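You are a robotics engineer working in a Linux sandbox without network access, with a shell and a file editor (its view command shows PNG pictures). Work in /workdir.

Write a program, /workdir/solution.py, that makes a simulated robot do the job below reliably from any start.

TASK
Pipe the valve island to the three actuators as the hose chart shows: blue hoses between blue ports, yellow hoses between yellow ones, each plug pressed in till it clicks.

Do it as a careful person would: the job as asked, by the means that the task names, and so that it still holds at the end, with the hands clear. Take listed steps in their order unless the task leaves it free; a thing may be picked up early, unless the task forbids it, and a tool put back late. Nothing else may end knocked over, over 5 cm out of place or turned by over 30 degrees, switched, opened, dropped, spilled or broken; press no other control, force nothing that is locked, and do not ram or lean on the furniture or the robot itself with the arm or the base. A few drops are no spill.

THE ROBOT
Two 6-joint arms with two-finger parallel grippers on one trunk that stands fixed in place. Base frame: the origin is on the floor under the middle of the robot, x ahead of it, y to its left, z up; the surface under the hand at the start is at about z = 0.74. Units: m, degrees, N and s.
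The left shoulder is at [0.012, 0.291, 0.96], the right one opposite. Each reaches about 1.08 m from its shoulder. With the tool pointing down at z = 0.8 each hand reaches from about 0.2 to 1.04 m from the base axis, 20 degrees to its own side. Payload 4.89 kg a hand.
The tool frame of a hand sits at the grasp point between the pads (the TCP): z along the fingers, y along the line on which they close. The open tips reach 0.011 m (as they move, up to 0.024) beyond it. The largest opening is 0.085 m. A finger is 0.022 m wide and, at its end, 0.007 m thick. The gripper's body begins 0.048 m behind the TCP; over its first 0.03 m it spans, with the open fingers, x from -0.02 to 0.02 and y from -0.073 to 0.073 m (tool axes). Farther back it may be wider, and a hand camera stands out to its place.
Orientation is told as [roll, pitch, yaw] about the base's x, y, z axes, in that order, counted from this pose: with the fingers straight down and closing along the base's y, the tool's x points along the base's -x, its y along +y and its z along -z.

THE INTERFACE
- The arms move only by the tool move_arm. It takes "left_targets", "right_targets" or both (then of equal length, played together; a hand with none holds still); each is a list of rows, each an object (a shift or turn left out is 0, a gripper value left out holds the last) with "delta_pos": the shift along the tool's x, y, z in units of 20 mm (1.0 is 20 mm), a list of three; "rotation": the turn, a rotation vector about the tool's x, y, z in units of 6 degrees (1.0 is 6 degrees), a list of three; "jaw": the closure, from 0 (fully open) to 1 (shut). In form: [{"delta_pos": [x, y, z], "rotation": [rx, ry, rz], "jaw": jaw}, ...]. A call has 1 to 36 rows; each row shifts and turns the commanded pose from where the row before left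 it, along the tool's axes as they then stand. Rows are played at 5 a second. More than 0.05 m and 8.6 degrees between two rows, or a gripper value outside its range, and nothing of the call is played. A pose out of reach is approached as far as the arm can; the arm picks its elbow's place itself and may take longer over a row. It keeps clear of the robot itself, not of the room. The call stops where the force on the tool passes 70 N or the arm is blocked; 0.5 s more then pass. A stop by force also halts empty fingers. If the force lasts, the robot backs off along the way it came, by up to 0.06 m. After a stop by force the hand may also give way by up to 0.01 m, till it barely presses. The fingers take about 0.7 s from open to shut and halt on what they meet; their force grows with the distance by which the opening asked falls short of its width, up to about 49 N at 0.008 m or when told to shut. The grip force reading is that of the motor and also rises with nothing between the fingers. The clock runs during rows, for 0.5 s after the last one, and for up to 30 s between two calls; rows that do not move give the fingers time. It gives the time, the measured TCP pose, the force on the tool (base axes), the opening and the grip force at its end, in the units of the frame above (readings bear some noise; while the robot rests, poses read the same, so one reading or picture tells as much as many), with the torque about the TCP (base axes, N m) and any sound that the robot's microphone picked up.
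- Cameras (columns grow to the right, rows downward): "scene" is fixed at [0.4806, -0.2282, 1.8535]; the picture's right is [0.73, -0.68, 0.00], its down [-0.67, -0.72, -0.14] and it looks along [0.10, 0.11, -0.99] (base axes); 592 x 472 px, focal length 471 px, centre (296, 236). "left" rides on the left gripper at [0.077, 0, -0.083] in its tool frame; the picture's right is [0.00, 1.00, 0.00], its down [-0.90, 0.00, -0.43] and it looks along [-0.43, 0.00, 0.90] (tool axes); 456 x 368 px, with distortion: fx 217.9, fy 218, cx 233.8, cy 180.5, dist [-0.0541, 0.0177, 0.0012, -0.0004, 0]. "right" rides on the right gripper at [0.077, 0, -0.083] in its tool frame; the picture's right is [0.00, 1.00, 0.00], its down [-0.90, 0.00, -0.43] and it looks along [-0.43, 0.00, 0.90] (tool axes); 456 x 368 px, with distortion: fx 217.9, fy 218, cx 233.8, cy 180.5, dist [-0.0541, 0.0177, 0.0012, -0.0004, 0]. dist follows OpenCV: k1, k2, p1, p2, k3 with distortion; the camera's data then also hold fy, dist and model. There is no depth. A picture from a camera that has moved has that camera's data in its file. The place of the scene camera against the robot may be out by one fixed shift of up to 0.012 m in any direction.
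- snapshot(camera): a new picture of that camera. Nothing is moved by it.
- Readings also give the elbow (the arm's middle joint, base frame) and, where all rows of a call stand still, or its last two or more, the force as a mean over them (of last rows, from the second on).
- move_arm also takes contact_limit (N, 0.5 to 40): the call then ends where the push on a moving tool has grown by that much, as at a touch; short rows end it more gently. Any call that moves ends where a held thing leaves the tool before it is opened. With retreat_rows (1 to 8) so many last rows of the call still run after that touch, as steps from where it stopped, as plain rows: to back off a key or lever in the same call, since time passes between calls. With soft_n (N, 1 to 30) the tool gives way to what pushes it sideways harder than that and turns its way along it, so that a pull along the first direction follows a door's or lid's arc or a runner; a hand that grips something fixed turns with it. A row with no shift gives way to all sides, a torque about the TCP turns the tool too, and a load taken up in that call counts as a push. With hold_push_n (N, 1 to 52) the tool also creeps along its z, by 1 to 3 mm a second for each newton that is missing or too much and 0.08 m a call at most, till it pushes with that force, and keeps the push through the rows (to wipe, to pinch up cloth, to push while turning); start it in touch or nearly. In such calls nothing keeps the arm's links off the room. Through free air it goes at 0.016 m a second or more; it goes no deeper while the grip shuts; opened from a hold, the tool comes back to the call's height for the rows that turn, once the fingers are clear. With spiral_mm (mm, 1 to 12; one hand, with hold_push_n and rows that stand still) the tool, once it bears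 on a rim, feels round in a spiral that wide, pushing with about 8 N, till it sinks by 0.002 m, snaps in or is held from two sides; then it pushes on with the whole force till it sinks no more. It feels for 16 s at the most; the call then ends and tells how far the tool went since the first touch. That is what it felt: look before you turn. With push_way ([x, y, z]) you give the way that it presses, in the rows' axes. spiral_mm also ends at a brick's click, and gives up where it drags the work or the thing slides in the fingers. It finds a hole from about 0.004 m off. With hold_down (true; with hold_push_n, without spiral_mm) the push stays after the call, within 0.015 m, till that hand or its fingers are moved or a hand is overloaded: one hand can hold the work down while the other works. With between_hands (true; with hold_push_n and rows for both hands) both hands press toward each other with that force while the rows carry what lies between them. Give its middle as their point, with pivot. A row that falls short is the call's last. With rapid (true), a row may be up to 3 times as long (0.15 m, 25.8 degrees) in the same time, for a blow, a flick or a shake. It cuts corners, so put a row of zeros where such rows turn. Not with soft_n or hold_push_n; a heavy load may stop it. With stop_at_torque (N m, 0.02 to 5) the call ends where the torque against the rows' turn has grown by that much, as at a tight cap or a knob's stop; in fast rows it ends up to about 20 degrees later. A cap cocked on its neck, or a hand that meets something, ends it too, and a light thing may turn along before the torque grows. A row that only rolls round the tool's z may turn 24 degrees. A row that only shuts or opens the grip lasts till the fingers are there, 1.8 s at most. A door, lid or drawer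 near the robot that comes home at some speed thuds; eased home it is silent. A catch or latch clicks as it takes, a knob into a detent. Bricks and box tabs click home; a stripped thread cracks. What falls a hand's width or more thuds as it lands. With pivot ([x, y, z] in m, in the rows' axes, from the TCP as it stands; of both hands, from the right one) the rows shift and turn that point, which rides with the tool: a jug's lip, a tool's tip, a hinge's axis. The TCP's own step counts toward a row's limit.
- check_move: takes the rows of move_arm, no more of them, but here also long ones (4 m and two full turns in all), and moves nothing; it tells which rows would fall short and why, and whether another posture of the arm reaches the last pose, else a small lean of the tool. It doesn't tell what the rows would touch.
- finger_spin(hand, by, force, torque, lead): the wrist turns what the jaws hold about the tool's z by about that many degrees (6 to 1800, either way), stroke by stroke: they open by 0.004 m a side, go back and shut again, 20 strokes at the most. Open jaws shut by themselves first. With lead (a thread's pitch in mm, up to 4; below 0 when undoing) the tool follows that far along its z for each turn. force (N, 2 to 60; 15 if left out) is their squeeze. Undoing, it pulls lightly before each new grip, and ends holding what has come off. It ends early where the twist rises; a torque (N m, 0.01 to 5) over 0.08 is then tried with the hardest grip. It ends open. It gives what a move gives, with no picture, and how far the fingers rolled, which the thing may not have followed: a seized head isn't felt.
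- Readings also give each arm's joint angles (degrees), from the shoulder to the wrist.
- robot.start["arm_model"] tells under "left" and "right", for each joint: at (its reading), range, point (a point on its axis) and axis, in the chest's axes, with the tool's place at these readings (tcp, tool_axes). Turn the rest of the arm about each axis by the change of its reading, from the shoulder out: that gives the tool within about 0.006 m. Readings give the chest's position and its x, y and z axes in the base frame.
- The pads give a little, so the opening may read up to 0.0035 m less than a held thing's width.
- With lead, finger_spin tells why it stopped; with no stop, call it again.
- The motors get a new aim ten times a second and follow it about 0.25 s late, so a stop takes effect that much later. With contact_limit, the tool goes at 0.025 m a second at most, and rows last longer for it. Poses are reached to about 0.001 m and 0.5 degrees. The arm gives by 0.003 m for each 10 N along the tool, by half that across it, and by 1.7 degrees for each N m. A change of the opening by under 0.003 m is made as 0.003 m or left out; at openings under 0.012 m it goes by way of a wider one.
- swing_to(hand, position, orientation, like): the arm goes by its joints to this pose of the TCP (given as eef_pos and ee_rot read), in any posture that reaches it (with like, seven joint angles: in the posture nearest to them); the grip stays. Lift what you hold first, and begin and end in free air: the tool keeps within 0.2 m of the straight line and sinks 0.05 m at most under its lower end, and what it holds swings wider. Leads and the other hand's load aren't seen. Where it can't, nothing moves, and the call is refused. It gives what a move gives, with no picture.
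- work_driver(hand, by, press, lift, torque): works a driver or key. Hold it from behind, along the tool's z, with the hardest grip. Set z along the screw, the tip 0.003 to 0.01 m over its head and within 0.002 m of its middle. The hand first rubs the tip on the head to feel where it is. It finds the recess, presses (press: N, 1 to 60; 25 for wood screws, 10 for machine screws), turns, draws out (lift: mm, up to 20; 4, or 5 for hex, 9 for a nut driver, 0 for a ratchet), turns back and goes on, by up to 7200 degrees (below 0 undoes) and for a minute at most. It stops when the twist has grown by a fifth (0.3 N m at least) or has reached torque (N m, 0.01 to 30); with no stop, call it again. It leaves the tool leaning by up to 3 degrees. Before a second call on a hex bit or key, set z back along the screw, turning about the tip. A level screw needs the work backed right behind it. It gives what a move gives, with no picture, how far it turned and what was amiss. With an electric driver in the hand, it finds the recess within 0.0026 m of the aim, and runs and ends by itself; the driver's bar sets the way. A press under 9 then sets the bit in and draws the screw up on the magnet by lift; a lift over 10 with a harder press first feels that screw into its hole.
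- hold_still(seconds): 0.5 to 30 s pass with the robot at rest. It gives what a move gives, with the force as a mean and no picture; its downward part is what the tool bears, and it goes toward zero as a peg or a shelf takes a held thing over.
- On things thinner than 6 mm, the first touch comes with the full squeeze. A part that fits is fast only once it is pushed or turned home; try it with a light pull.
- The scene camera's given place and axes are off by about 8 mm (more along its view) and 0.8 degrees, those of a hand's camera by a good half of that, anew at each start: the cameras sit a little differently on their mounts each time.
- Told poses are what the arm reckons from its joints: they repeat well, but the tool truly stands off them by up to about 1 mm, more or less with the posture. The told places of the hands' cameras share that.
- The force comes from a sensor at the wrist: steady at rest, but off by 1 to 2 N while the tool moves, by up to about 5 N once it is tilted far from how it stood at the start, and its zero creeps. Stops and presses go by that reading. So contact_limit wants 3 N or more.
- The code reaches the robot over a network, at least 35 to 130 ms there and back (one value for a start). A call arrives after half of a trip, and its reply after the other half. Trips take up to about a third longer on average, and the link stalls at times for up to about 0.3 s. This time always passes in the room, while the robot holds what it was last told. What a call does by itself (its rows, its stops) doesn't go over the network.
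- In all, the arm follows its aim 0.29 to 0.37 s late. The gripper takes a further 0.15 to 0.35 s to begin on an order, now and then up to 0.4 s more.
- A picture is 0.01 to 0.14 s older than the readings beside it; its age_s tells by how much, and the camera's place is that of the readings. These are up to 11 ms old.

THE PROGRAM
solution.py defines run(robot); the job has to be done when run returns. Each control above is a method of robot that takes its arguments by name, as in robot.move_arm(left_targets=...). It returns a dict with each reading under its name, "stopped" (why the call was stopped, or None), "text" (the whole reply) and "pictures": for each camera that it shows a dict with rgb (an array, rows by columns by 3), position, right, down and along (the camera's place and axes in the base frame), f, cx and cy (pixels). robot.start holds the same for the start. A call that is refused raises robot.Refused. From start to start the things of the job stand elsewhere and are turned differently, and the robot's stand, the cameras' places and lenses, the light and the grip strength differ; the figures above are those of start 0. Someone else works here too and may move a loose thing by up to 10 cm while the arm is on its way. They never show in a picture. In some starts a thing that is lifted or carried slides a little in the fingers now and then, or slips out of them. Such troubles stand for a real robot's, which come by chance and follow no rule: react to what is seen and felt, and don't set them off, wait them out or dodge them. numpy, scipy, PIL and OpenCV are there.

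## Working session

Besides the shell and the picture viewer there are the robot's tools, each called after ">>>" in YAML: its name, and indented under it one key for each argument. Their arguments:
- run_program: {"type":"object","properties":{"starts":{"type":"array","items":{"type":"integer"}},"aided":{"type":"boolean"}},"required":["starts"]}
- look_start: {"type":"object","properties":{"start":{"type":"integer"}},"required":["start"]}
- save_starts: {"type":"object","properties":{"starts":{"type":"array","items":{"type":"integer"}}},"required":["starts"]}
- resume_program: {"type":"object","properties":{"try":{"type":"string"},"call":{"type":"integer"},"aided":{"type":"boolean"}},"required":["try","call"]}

Start 0 reads:
t: 0.0
left_eef_pos: [0.5519, 0.0949, 1.0739]
left_ee_rot: [0.0, 0.0, 0.0]
left_wrist_force: [0.0, 0.0, 0.0]
left_ft_torque: [0.0, 0.0, 0.0]
left_opening: 0.0851
left_grip_force: 0.2
left_joint angles: [20.3, 11.8, 0.0, 87.0, 98.7, 90.0, 20.3]
left_elbow: [0.1389, 0.3831, 1.3761]
right_eef_pos: [0.52, -0.2959, 1.0589]
right_ee_rot: [0.0, 0.0, 0.0]
right_wrist_force: [0.0, 0.0, 0.0]
right_ft_torque: [0.0, 0.0, 0.0]
right_opening: 0.0851
right_grip_force: 0.0
right_joint angles: [-1.2, -3.5, 0.0, 105.8, 102.3, 90.0, -1.2]
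right_elbow: [0.0339, -0.412, 1.3839]
chest position: [-0.0, -0.0001, 0.9599]
chest axes: [[1.0, 0.0, 0.0], [0.0, 1.0, 0.0], [0.0, 0.0, 1.0]]
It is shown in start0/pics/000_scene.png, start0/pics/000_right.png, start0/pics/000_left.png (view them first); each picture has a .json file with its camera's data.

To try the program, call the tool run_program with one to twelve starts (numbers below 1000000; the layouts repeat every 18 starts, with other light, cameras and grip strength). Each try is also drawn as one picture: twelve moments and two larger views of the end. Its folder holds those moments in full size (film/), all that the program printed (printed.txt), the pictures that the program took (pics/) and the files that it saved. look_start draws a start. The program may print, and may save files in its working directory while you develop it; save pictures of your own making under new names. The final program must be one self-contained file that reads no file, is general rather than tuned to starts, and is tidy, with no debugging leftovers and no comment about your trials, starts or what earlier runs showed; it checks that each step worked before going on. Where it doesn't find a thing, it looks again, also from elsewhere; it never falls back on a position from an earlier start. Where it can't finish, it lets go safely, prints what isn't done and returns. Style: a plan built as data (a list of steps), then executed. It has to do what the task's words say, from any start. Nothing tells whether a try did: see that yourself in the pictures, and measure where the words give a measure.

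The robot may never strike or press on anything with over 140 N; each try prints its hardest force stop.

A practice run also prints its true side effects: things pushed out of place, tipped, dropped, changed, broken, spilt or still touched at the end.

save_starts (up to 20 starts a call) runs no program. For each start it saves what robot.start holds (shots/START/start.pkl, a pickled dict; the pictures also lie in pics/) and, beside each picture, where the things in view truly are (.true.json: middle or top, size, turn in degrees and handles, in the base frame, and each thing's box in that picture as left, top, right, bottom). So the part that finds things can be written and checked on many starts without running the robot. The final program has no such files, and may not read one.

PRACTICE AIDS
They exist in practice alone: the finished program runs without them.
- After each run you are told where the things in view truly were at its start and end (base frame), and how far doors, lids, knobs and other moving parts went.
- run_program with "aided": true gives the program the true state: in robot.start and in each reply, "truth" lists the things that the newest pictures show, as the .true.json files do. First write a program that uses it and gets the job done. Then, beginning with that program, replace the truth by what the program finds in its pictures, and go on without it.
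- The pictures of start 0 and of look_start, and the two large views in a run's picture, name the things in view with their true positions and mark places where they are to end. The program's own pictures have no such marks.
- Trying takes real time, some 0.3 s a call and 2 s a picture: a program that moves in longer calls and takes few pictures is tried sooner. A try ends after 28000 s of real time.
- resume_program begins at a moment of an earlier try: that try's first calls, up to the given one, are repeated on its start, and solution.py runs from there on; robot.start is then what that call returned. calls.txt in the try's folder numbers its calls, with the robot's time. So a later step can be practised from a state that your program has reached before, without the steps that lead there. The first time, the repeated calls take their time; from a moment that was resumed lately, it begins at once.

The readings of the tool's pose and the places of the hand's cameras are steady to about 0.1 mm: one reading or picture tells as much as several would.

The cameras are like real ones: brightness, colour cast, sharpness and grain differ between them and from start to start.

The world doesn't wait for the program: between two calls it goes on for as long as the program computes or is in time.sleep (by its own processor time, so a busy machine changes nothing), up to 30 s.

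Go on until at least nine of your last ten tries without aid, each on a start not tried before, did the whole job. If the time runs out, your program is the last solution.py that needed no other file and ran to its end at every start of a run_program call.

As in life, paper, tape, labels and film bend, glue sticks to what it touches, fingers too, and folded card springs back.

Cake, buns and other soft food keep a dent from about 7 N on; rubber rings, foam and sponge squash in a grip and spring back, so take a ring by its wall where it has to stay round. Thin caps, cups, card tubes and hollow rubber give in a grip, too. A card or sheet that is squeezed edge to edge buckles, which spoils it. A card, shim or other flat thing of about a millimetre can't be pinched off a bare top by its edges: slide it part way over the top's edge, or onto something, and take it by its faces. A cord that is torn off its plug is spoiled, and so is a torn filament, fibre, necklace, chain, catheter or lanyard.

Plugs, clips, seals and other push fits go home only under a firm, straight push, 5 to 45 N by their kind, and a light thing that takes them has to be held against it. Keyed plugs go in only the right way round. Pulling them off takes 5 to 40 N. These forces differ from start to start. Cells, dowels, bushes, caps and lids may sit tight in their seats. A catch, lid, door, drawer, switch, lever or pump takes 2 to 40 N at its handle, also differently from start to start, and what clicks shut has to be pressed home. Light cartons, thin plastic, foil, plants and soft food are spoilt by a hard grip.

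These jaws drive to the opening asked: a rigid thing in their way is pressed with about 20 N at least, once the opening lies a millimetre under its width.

```bash
cd /workdir; ls -laR . | head -50; cat start0/pics/*.json; nproc; python3 -V; pip list 2>/dev/null | head -80
```

```text
.:
total 16
drwxr-xr-x  4 agent agent 4096 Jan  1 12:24 .
drwxr-xr-x 22 root  root  4096 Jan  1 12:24 ..
drwxr-xr-x  2 agent agent 4096 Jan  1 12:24 pics
drwxr-xr-x  3 agent agent 4096 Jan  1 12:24 start0

./pics:
total 8
drwxr-xr-x 2 agent agent 4096 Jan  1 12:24 .
drwxr-xr-x 4 agent agent 4096 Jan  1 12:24 ..

./start0:
total 12
drwxr-xr-x 3 agent agent 4096 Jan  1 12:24 .
drwxr-xr-x 4 agent agent 4096 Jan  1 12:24 ..
drwxr-xr-x 2 agent agent 4096 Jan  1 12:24 pics

./start0/pics:
total 964
drwxr-xr-x 2 agent agent   4096 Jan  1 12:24 .
drwxr-xr-x 3 agent agent   4096 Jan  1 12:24 ..
-rw-r--r-- 1 agent agent    276 Jan  1  1970 000_left.json
-rw-r--r-- 1 agent agent 280189 Jan  1  1970 000_left.png
-rw-r--r-- 1 agent agent    276 Jan  1  1970 000_right.json
-rw-r--r-- 1 agent agent 224330 Jan  1  1970 000_right.png
-rw-r--r-- 1 agent agent    198 Jan  1  1970 000_scene.json
-rw-r--r-- 1 agent agent 455271 Jan  1  1970 000_scene.png
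{"position": [0.4753, 0.0944, 1.1568], "right": [0.0014, 1.0, -0.0001], "down": [0.9021, -0.0013, 0.4315], "along": [0.4315, -0.0006, -0.9021], "f": 217.9, "cx": 233.8, "cy": 180.5, "fy": 218.0, "dist": [-0.0541, 0.0177, 0.0012, -0.0004, 0], "model": "radial", "age_s": 0.029}{"position": [0.4429, -0.2966, 1.1419], "right": [0.001, 1.0, -0.0003], "down": [0.9019, -0.0008, 0.4318], "along": [0.4318, -0.0007, -0.9019], "f": 217.9, "cx": 233.8, "cy": 180.5, "fy": 218.0, "dist": [-0.0541, 0.0177, 0.0012, -0.0004, 0], "model": "radial", "age_s": 0.031}{"position": [0.4806, -0.2282, 1.8535], "right": [0.7322, -0.6811, 0.0], "down": [-0.674, -0.7245, -0.1443], "along": [0.0983, 0.1056, -0.9895], "f": 471.4, "cx": 296.0, "cy": 236.0, "age_s": 0.038}2
Python 3.13.15
```

View /workdir/start0/pics/000_scene.png

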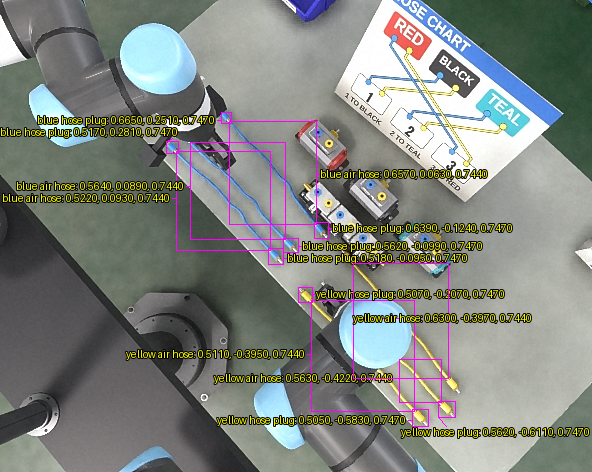

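View /workdir/start0/pics/000_right.png

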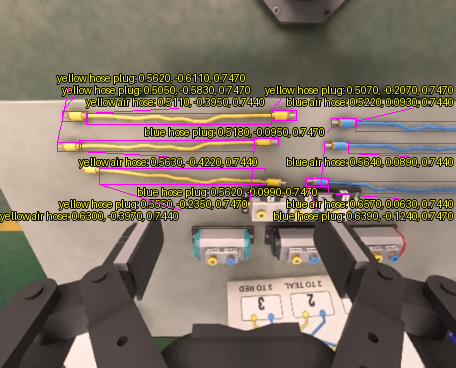

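View /workdir/start0/pics/000_left.png

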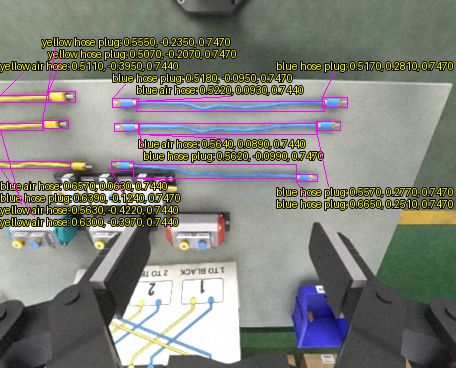

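>>> save_starts:
  starts: [0,1,2,3,4,5,6,7,8,9,10,11,12,13,14,15,16,17]

```text
shots/0: start.pkl, pics/000_scene.true.json, pics/000_right.true.json, pics/000_left.true.json
shots/1: start.pkl, pics/000_scene.true.json, pics/000_right.true.json, pics/000_left.true.json
shots/2: start.pkl, pics/000_scene.true.json, pics/000_right.true.json, pics/000_left.true.json
shots/3: start.pkl, pics/000_scene.true.json, pics/000_right.true.json, pics/000_left.true.json
shots/4: start.pkl, pics/000_scene.true.json, pics/000_right.true.json, pics/000_left.true.json
shots/5: start.pkl, pics/000_scene.true.json, pics/000_right.true.json, pics/000_left.true.json
shots/6: start.pkl, pics/000_scene.true.json, pics/000_right.true.json, pics/000_left.true.json
shots/7: start.pkl, pics/000_scene.true.json, pics/000_right.true.json, pics/000_left.true.json
shots/8: start.pkl, pics/000_scene.true.json, pics/000_right.true.json, pics/000_left.true.json
shots/9: start.pkl, pics/000_scene.true.json, pics/000_right.true.json, pics/000_left.true.json
shots/10: start.pkl, pics/000_scene.true.json, pics/000_right.true.json, pics/000_left.true.json
shots/11: start.pkl, pics/000_scene.true.json, pics/000_right.true.json, pics/000_left.true.json
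shots/12: start.pkl, pics/000_scene.true.json, pics/000_right.true.json, pics/000_left.true.json
shots/13: start.pkl, pics/000_scene.true.json, pics/000_right.true.json, pics/000_left.true.json
shots/14: start.pkl, pics/000_scene.true.json, pics/000_right.true.json, pics/000_left.true.json
shots/15: start.pkl, pics/000_scene.true.json, pics/000_right.true.json, pics/000_left.true.json
shots/16: start.pkl, pics/000_scene.true.json, pics/000_right.true.json, pics/000_left.true.json
shots/17: start.pkl, pics/000_scene.true.json, pics/000_right.true.json, pics/000_left.true.json
```

```bash
cd /workdir; ls -R shots | head -40; cat shots/0/pics/*.true.json | head -200
```

```text
shots:
0
1
10
11
12
13
14
15
16
17
2
3
4
5
6
7
8
9

shots/0:
pics
start.pkl

shots/0/pics:
000_left.json
000_left.png
000_left.true.json
000_right.json
000_right.png
000_right.true.json
000_scene.json
000_scene.png
000_scene.true.json

shots/1:
pics
start.pkl

shots/1/pics:
{"time_s": 0.0, "things": [{"name": "blue air hose", "centre": [0.522, 0.093, 0.744], "corners": [[0.518, -0.075, 0.747], [0.518, -0.075, 0.747], [0.517, 0.261, 0.747], [0.517, 0.261, 0.747]], "top_z": 0.747, "box": [136, 101, 324, 111]}, {"name": "blue hose plug", "centre": [0.518, -0.095, 0.747], "size": [0.014, 0.016, 0.044], "yaw": -180.0, "tilt": 90, "foot_top_z": [0.737, 0.757], "box": [112, 98, 138, 107]}, {"name": "blue hose plug", "centre": [0.517, 0.281, 0.747], "size": [0.014, 0.016, 0.044], "yaw": 0.0, "tilt": 90, "foot_top_z": [0.737, 0.757], "box": [322, 97, 347, 107]}, {"name": "blue air hose", "centre": [0.564, 0.089, 0.744], "corners": [[0.561, -0.079, 0.747], [0.561, -0.079, 0.747], [0.558, 0.257, 0.747], [0.558, 0.257, 0.747]], "top_z": 0.747, "box": [138, 123, 317, 134]}, {"name": "blue hose plug", "centre":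 [0.562, -0.099, 0.747], "size": [0.014, 0.016, 0.044], "yaw": -179.0, "tilt": 90, "foot_top_z": [0.737, 0.757], "box": [114, 123, 139, 131]}, {"name": "blue hose plug", "centre": [0.557, 0.277, 0.747], "size": [0.014, 0.016, 0.044], "yaw": 1.0, "tilt": 90, "foot_top_z": [0.737, 0.757], "box": [316, 121, 340, 130]}, {"name": "blue air hose", "centre": [0.657, 0.063, 0.744], "corners": [[0.64, -0.104, 0.747], [0.664, 0.231, 0.747], [0.664, 0.231, 0.747], [0.64, -0.104, 0.747]], "top_z": 0.747, "box": [133, 164, 296, 178]}, {"name": "blue hose plug", "centre": [0.639, -0.124, 0.747], "size": [0.014, 0.016, 0.044], "yaw": 176.0, "tilt": 90, "foot_top_z": [0.737, 0.757], "box": [111, 161, 133, 170]}, {"name": "blue hose plug", "centre": [0.665, 0.251, 0.747], "size": [0.014, 0.016, 0.044], "yaw": -4.0, "tilt": 90, "foot_top_z": [0.737, 0.757], "box": [296, 174, 317, 181]}, {"name": "yellow air hose", "centre": [0.511, -0.395, 0.744], "corners": [[0.505, -0.563, 0.747], [0.505, -0.563, 0.747], [0.507, -0.227, 0.747], [0.507, -0.227, 0.747]], "top_z": 0.747, "box": [-1, 95, 48, 102]}, {"name": "yellow hose plug", "centre": [0.507, -0.207, 0.747], "size": [0.014, 0.016, 0.044], "yaw": 0.0, "tilt": 90, "foot_top_z": [0.737, 0.757], "box": [48, 91, 75, 102]}, {"name": "yellow hose plug", "centre": [0.505, -0.583, 0.747], "size": [0.014, 0.016, 0.044], "yaw": 180.0, "tilt": 90, "foot_top_z": [0.737, 0.757]}, {"name": "yellow air hose", "centre": [0.563, -0.422, 0.744], "corners": [[0.562, -0.591, 0.747], [0.562, -0.591, 0.747], [0.555, -0.255, 0.747], [0.555, -0.255, 0.747]], "top_z": 0.747, "box": [-1, 123, 43, 130]}, {"name": "yellow hose plug", "centre": [0.555, -0.235, 0.747], "size": [0.014, 0.016, 0.044], "yaw": 1.0, "tilt": 90, "foot_top_z": [0.737, 0.757], "box": [42, 120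, 68, 128]}, {"name": "yellow hose plug", "centre": [0.562, -0.611, 0.747], "size": [0.014, 0.016, 0.044], "yaw": -179.0, "tilt": 90, "foot_top_z": [0.737, 0.757]}, {"name": "yellow air hose", "centre": [0.63, -0.397, 0.744], "corners": [[0.611, -0.565, 0.747], [0.639, -0.23, 0.747], [0.639, -0.23, 0.747], [0.611, -0.565, 0.747]], "top_z": 0.747, "box": [-1, 161, 70, 168]}]}{"time_s": 0.0, "things": [{"name": "blue air hose", "centre": [0.522, 0.093, 0.744], "corners": [[0.518, -0.075, 0.747], [0.518, -0.075, 0.747], [0.517, 0.261, 0.747], [0.517, 0.261, 0.747]], "top_z": 0.747, "box": [355, 121, 468, 131]}, {"name": "blue hose plug", "centre": [0.518, -0.095, 0.747], "size": [0.014, 0.016, 0.044], "yaw": -180.0, "tilt": 90, "foot_top_z": [0.737, 0.757], "box": [331, 118, 356, 127]}, {"name": "blue hose plug", "centre": [0.517, 0.281, 0.747], "size": [0.014, 0.016, 0.044], "yaw": 0.0, "tilt": 90, "foot_top_z": [0.737, 0.757]}, {"name": "blue air hose", "centre": [0.564, 0.089, 0.744], "corners": [[0.561, -0.079, 0.747], [0.561, -0.079, 0.747], [0.558, 0.257, 0.747], [0.558, 0.257, 0.747]], "top_z": 0.747, "box": [348, 143, 468, 153]}, {"name": "blue hose plug", "centre": [0.562, -0.099, 0.747], "size": [0.014, 0.016, 0.044], "yaw": -179.0, "tilt": 90, "foot_top_z": [0.737, 0.757], "box": [324, 141, 348, 149]}, {"name": "blue hose plug", "centre": [0.557, 0.277, 0.747], "size": [0.014, 0.016, 0.044], "yaw": 1.0, "tilt": 90, "foot_top_z": [0.737, 0.757]}, {"name": "blue air hose", "centre": [0.657, 0.063, 0.744], "corners": [[0.64, -0.104, 0.747], [0.664, 0.231, 0.747], [0.664, 0.231, 0.747], [0.64, -0.104, 0.747]], "top_z": 0.747, "box": [328, 181, 468, 193]}, {"name": "blue hose plug", "centre": [0.639, -0.124, 0.747], "size": [0.014, 0.016, 0.044], "yaw": 176.0, "tilt":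 90, "foot_top_z": [0.737, 0.757], "box": [306, 178, 328, 186]}, {"name": "blue hose plug", "centre": [0.665, 0.251, 0.747], "size": [0.014, 0.016, 0.044], "yaw": -4.0, "tilt": 90, "foot_top_z": [0.737, 0.757]}, {"name": "yellow air hose", "centre": [0.511, -0.395, 0.744], "corners": [[0.505, -0.563, 0.747], [0.505, -0.563, 0.747], [0.507, -0.227, 0.747], [0.507, -0.227, 0.747]], "top_z": 0.747, "box": [86, 113, 271, 124]}, {"name": "yellow hose plug", "centre": [0.507, -0.207, 0.747], "size": [0.014, 0.016, 0.044], "yaw": 0.0, "tilt": 90, "foot_top_z": [0.737, 0.757], "box": [271, 110, 296, 120]}, {"name": "yellow hose plug", "centre": [0.505, -0.583, 0.747], "size": [0.014, 0.016, 0.044], "yaw": 180.0, "tilt": 90, "foot_top_z": [0.737, 0.757], "box": [62, 111, 87, 121]}, {"name": "yellow air hose", "centre": [0.563, -0.422, 0.744], "corners": [[0.562, -0.591, 0.747], [0.562, -0.591, 0.747], [0.555, -0.255, 0.747], [0.555, -0.255, 0.747]], "top_z": 0.747, "box": [79, 140, 254, 151]}, {"name": "yellow hose plug", "centre": [0.555, -0.235, 0.747], "size": [0.014, 0.016, 0.044], "yaw": 1.0, "tilt": 90, "foot_top_z": [0.737, 0.757], "box": [254, 138, 278, 145]}, {"name": "yellow hose plug", "centre": [0.562, -0.611, 0.747], "size": [0.014, 0.016, 0.044], "yaw": -179.0, "tilt": 90, "foot_top_z": [0.737, 0.757], "box": [57, 142, 81, 151]}, {"name": "yellow air hose", "centre": [0.63, -0.397, 0.744], "corners": [[0.611, -0.565, 0.747], [0.639, -0.23, 0.747], [0.639, -0.23, 0.747], [0.611, -0.565, 0.747]], "top_z": 0.747, "box": [99, 168, 265, 184]}]}{"time_s": 0.0, "things": [{"name": "blue air hose", "centre": [0.522, 0.093, 0.744], "corners": [[0.518, -0.075, 0.747], [0.518, -0.075, 0.747], [0.517, 0.261, 0.747], [0.517, 0.261, 0.747]], "top_z": 0.747, "box": [176, 151, 270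, 250]}, {"name": "blue hose plug", "centre": [0.518, -0.095, 0.747], "size": [0.014, 0.016, 0.044], "yaw": -180.0, "tilt": 90, "foot_top_z": [0.737, 0.757], "box": [268, 248, 283, 264]}, {"name": "blue hose plug", "centre": [0.517, 0.281, 0.747], "size": [0.014, 0.016, 0.044], "yaw": 0.0, "tilt": 90, "foot_top_z": [0.737, 0.757], "box": [166, 141, 178, 153]}, {"name": "blue air hose", "centre": [0.564, 0.089, 0.744], "corners": [[0.561, -0.079, 0.747], [0.561, -0.079, 0.747], [0.558, 0.257, 0.747], [0.558, 0.257, 0.747]], "top_z": 0.747, "box": [190, 142, 285, 239]}, {"name": "blue hose plug", "centre": [0.562, -0.099, 0.747], "size": [0.014, 0.016, 0.044], "yaw": -179.0, "tilt": 90, "foot_top_z": [0.737, 0.757], "box": [283, 238, 298, 252]}, {"name": "blue hose plug", "centre": [0.557, 0.277, 0.747], "size": [0.014, 0.016, 0.044], "yaw": 1.0, "tilt": 90, "foot_top_z": [0.737, 0.757]}, {"name": "blue air hose", "centre": [0.657, 0.063, 0.744], "corners": [[0.64, -0.104, 0.747], [0.664, 0.231, 0.747], [0.664, 0.231, 0.747], [0.64, -0.104, 0.747]], "top_z": 0.747, "box": [229, 121, 316, 224]}, {"name": "blue hose plug", "centre": [0.639, -0.124, 0.747], "size": [0.014, 0.016, 0.044], "yaw": 176.0, "tilt": 90, "foot_top_z": [0.737, 0.757], "box": [314, 222, 328, 238]}, {"name": "blue hose plug", "centre": [0.665, 0.251, 0.747], "size": [0.014, 0.016, 0.044], "yaw": -4.0, "tilt": 90, "foot_top_z": [0.737, 0.757], "box": [221, 112, 231, 123]}, {"name": "yellow air hose", "centre": [0.511, -0.395, 0.744], "corners": [[0.505, -0.563, 0.747], [0.505, -0.563, 0.747], [0.507, -0.227, 0.747], [0.507, -0.227, 0.747]], "top_z": 0.747, "box": [311, 300, 414, 411]}, {"name": "yellow hose plug", "centre": [0.507, -0.207, 0.747], "size": [0.014, 0.016, 0.044], "yaw": 0.0, "tilt": 90, "foot_top_z":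 [0.737, 0.757], "box": [298, 287, 312, 302]}, {"name": "yellow hose plug", "centre": [0.505, -0.583, 0.747], "size": [0.014, 0.016, 0.044], "yaw": 180.0, "tilt": 90, "foot_top_z": [0.737, 0.757], "box": [412, 409, 428, 426]}, {"name": "yellow air hose", "centre": [0.563, -0.422, 0.744], "corners": [[0.562, -0.591, 0.747], [0.562, -0.591, 0.747], [0.555, -0.255, 0.747], [0.555, -0.255, 0.747]], "top_z": 0.747, "box": [399, 359, 441, 402]}, {"name": "yellow hose plug", "centre": [0.555, -0.235, 0.747], "size": [0.014, 0.016, 0.044], "yaw": 1.0, "tilt": 90, "foot_top_z": [0.737, 0.757]}, {"name": "yellow hose plug", "centre": [0.562, -0.611, 0.747], "size": [0.014, 0.016, 0.044], "yaw": -179.0, "tilt": 90, "foot_top_z": [0.737, 0.757], "box": [438, 401, 455, 417]}, {"name": "yellow air hose", "centre": [0.63, -0.397, 0.744], "corners": [[0.611, -0.565, 0.747], [0.639, -0.23, 0.747], [0.639, -0.23, 0.747], [0.611, -0.565, 0.747]], "top_z": 0.747, "box": [353, 263, 448, 378]}]}
```

```bash
cd /workdir; cat > mont.py <<'E'
import sys, numpy as np
from PIL import Image
def mont(paths, out, cols, scale=1.0):
    ims=[Image.open(p).convert('RGB') if isinstance(p,str) else Image.fromarray(p) for p in paths]
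    ims=[i.resize((int(i.width*scale),int(i.height*scale)),Image.BICUBIC) for i in ims]
    w=max(i.width for i in ims);h=max(i.height for i in ims)
    rows=(len(ims)+cols-1)//cols
    M=Image.new('RGB',(w*cols,h*rows))
    for k,i in enumerate(ims): M.paste(i,((k%cols)*w,(k//cols)*h))
    M.save(out)
if __name__=='__main__':
    mont(sys.argv[4:],sys.argv[1],int(sys.argv[2]),float(sys.argv[3]))
E
mkdir -p v; python3 mont.py v/a.png 3 1 shots/{0..8}/pics/000_scene.png; python3 mont.py v/b.png 3 1 shots/{9..17}/pics/000_scene.png
python3 -c "
import pickle
s=pickle.load(open('shots/0/start.pkl','rb'))
for k,v in s.items():
    if k!='pictures': print(k,v)
print({k:{a:(b if a!='rgb' else b.shape) for a,b in v.items()} for k,v in s['pictures'].items()})
"
```

```text
stopped None
text t: 0.0
left_eef_pos: [0.5519, 0.0949, 1.0739]
left_ee_rot: [0.0, 0.0, 0.0]
left_wrist_force: [0.0, 0.0, 0.0]
left_ft_torque: [0.0, 0.0, 0.0]
left_opening: 0.0851
left_grip_force: 0.2
left_joint angles: [20.3, 11.8, 0.0, 87.0, 98.7, 90.0, 20.3]
left_elbow: [0.1389, 0.3831, 1.3761]
right_eef_pos: [0.52, -0.2959, 1.0589]
right_ee_rot: [0.0, 0.0, 0.0]
right_wrist_force: [0.0, 0.0, 0.0]
right_ft_torque: [0.0, 0.0, 0.0]
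right_opening: 0.0851
right_grip_force: 0.0
right_joint angles: [-1.2, -3.5, 0.0, 105.8, 102.3, 90.0, -1.2]
right_elbow: [0.0339, -0.412, 1.3839]
chest position: [-0.0, -0.0001, 0.9599]
chest axes: [[1.0, 0.0, 0.0], [0.0, 1.0, 0.0], [0.0, 0.0, 1.0]]
t 0.0
left_eef_pos [0.5519, 0.0949, 1.0739]
left_ee_rot [0.0, 0.0, 0.0]
left_wrist_force [0.0, 0.0, 0.0]
left_ft_torque [0.0, 0.0, 0.0]
left_opening 0.0851
left_grip_force 0.2
left_joint angles [20.3, 11.8, 0.0, 87.0, 98.7, 90.0, 20.3]
left_elbow [0.1389, 0.3831, 1.3761]
right_eef_pos [0.52, -0.2959, 1.0589]
right_ee_rot [0.0, 0.0, 0.0]
right_wrist_force [0.0, 0.0, 0.0]
right_ft_torque [0.0, 0.0, 0.0]
right_opening 0.0851
right_grip_force 0.0
right_joint angles [-1.2, -3.5, 0.0, 105.8, 102.3, 90.0, -1.2]
right_elbow [0.0339, -0.412, 1.3839]
chest position [-0.0, -0.0001, 0.9599]
chest axes [[1.0, 0.0, 0.0], [0.0, 1.0, 0.0], [0.0, 0.0, 1.0]]
arm_model {'left': {'at': [20.32, 11.82, 0.0, 86.95, 98.72, 90.02, 20.28], 'range': [[-170.0, 170.0], [-95.0, 112.0], [0.0, 0.0], [2.0, 164.0], [-66.0, 273.0], [-170.0, 170.0], [-175.0, 175.0]], 'point': [[0.06, 0.42, 0.0], [0.0121, 0.2906, 0.0], [0.0121, 0.2906, 0.0], [0.1392, 0.3832, 0.416], [0.5025, 0.2487, 0.3562], [0.4584, 0.1296, 0.3562], [0.5521, 0.0949, 0.2562]], 'axis': [[0.0, 0.0, -1.0], [0.3473, 0.9378, 0.0], [0.0, 0.0, 0.0], [0.3473, 0.9378, 0.0], [-0.3473, -0.9378, 0.0], [0.9378, -0.3473, -0.0008], [0.0007, -0.0006, 1.0]], 'slides': [False, False, False, False, False, False, False], 'tcp': [0.552, 0.095, 0.1141], 'tool_axes': [[-1.0, 0.0007, 0.0007], [0.0007, 1.0, 0.0006], [-0.0007, 0.0006, -1.0]]}, 'right': {'at': [-1.25, -3.48, 0.0, 105.76, 102.26, 89.99, -1.22], 'range': [[-170.0, 170.0], [-95.0, 112.0], [0.0, 0.0], [2.0, 164.0], [-66.0, 273.0], [-170.0, 170.0], [-175.0, 175.0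]], 'point': [[0.06, -0.42, 0.0], [0.063, -0.282, 0.0], [0.063, -0.282, 0.0], [0.0343, -0.4124, 0.4242], [0.4173, -0.4208, 0.3409], [0.4201, -0.2938, 0.3409], [0.52, -0.296, 0.2409]], 'axis': [[0.0, 0.0, 1.0], [0.0218, 0.9998, 0.0], [0.0, 0.0, 0.0], [0.0218, 0.9998, 0.0], [-0.0218, -0.9998, 0.0], [-0.9998, 0.0218, 0.0003], [-0.0003, 0.0001, -1.0]], 'slides': [False, False, False, False, False, False, False], 'tcp': [0.52, -0.296, 0.0988], 'tool_axes': [[-1.0, 0.0004, 0.0003], [0.0004, 1.0, 0.0001], [-0.0003, 0.0001, -1.0]]}}
{'scene': {'position': array([ 0.4806, -0.2282,  1.8535]), 'right': array([ 0.7322, -0.6811,  0.    ]), 'down': array([-0.674 , -0.7245, -0.1443]), 'along': array([ 0.0983,  0.1056, -0.9895]), 'f': 471.4, 'cx': 296.0, 'cy': 236.0, 'age_s': 0.038, 'rgb': (472, 592, 3)}, 'right': {'position': array([ 0.4429, -0.2966,  1.1419]), 'right': array([ 1.e-03,  1.e+00, -3.e-04]), 'down': array([ 9.019e-01, -8.000e-04,  4.318e-01]), 'along': array([ 4.318e-01, -7.000e-04, -9.019e-01]), 'f': 217.9, 'cx': 233.8, 'cy': 180.5, 'fy': 218.0, 'dist': array([-0.0541,  0.0177,  0.0012, -0.0004,  0.    ]), 'model': 'radial', 'age_s': 0.031, 'rgb': (368, 456, 3)}, 'left': {'position': array([0.4753, 0.0944, 1.1568]), 'right': array([ 1.4e-03,  1.0e+00, -1.0e-04]), 'down': array([ 0.9021, -0.0013,  0.4315]), 'along': array([ 4.315e-01, -6.000e-04, -9.021e-01]), 'f': 217.9, 'cx': 233.8, 'cy': 180.5, 'fy': 218.0, 'dist': array([-0.0541,  0.0177,  0.0012, -0.0004,  0.    ]), 'model': 'radial', 'age_s': 0.029, 'rgb': (368, 456, 3)}}
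```

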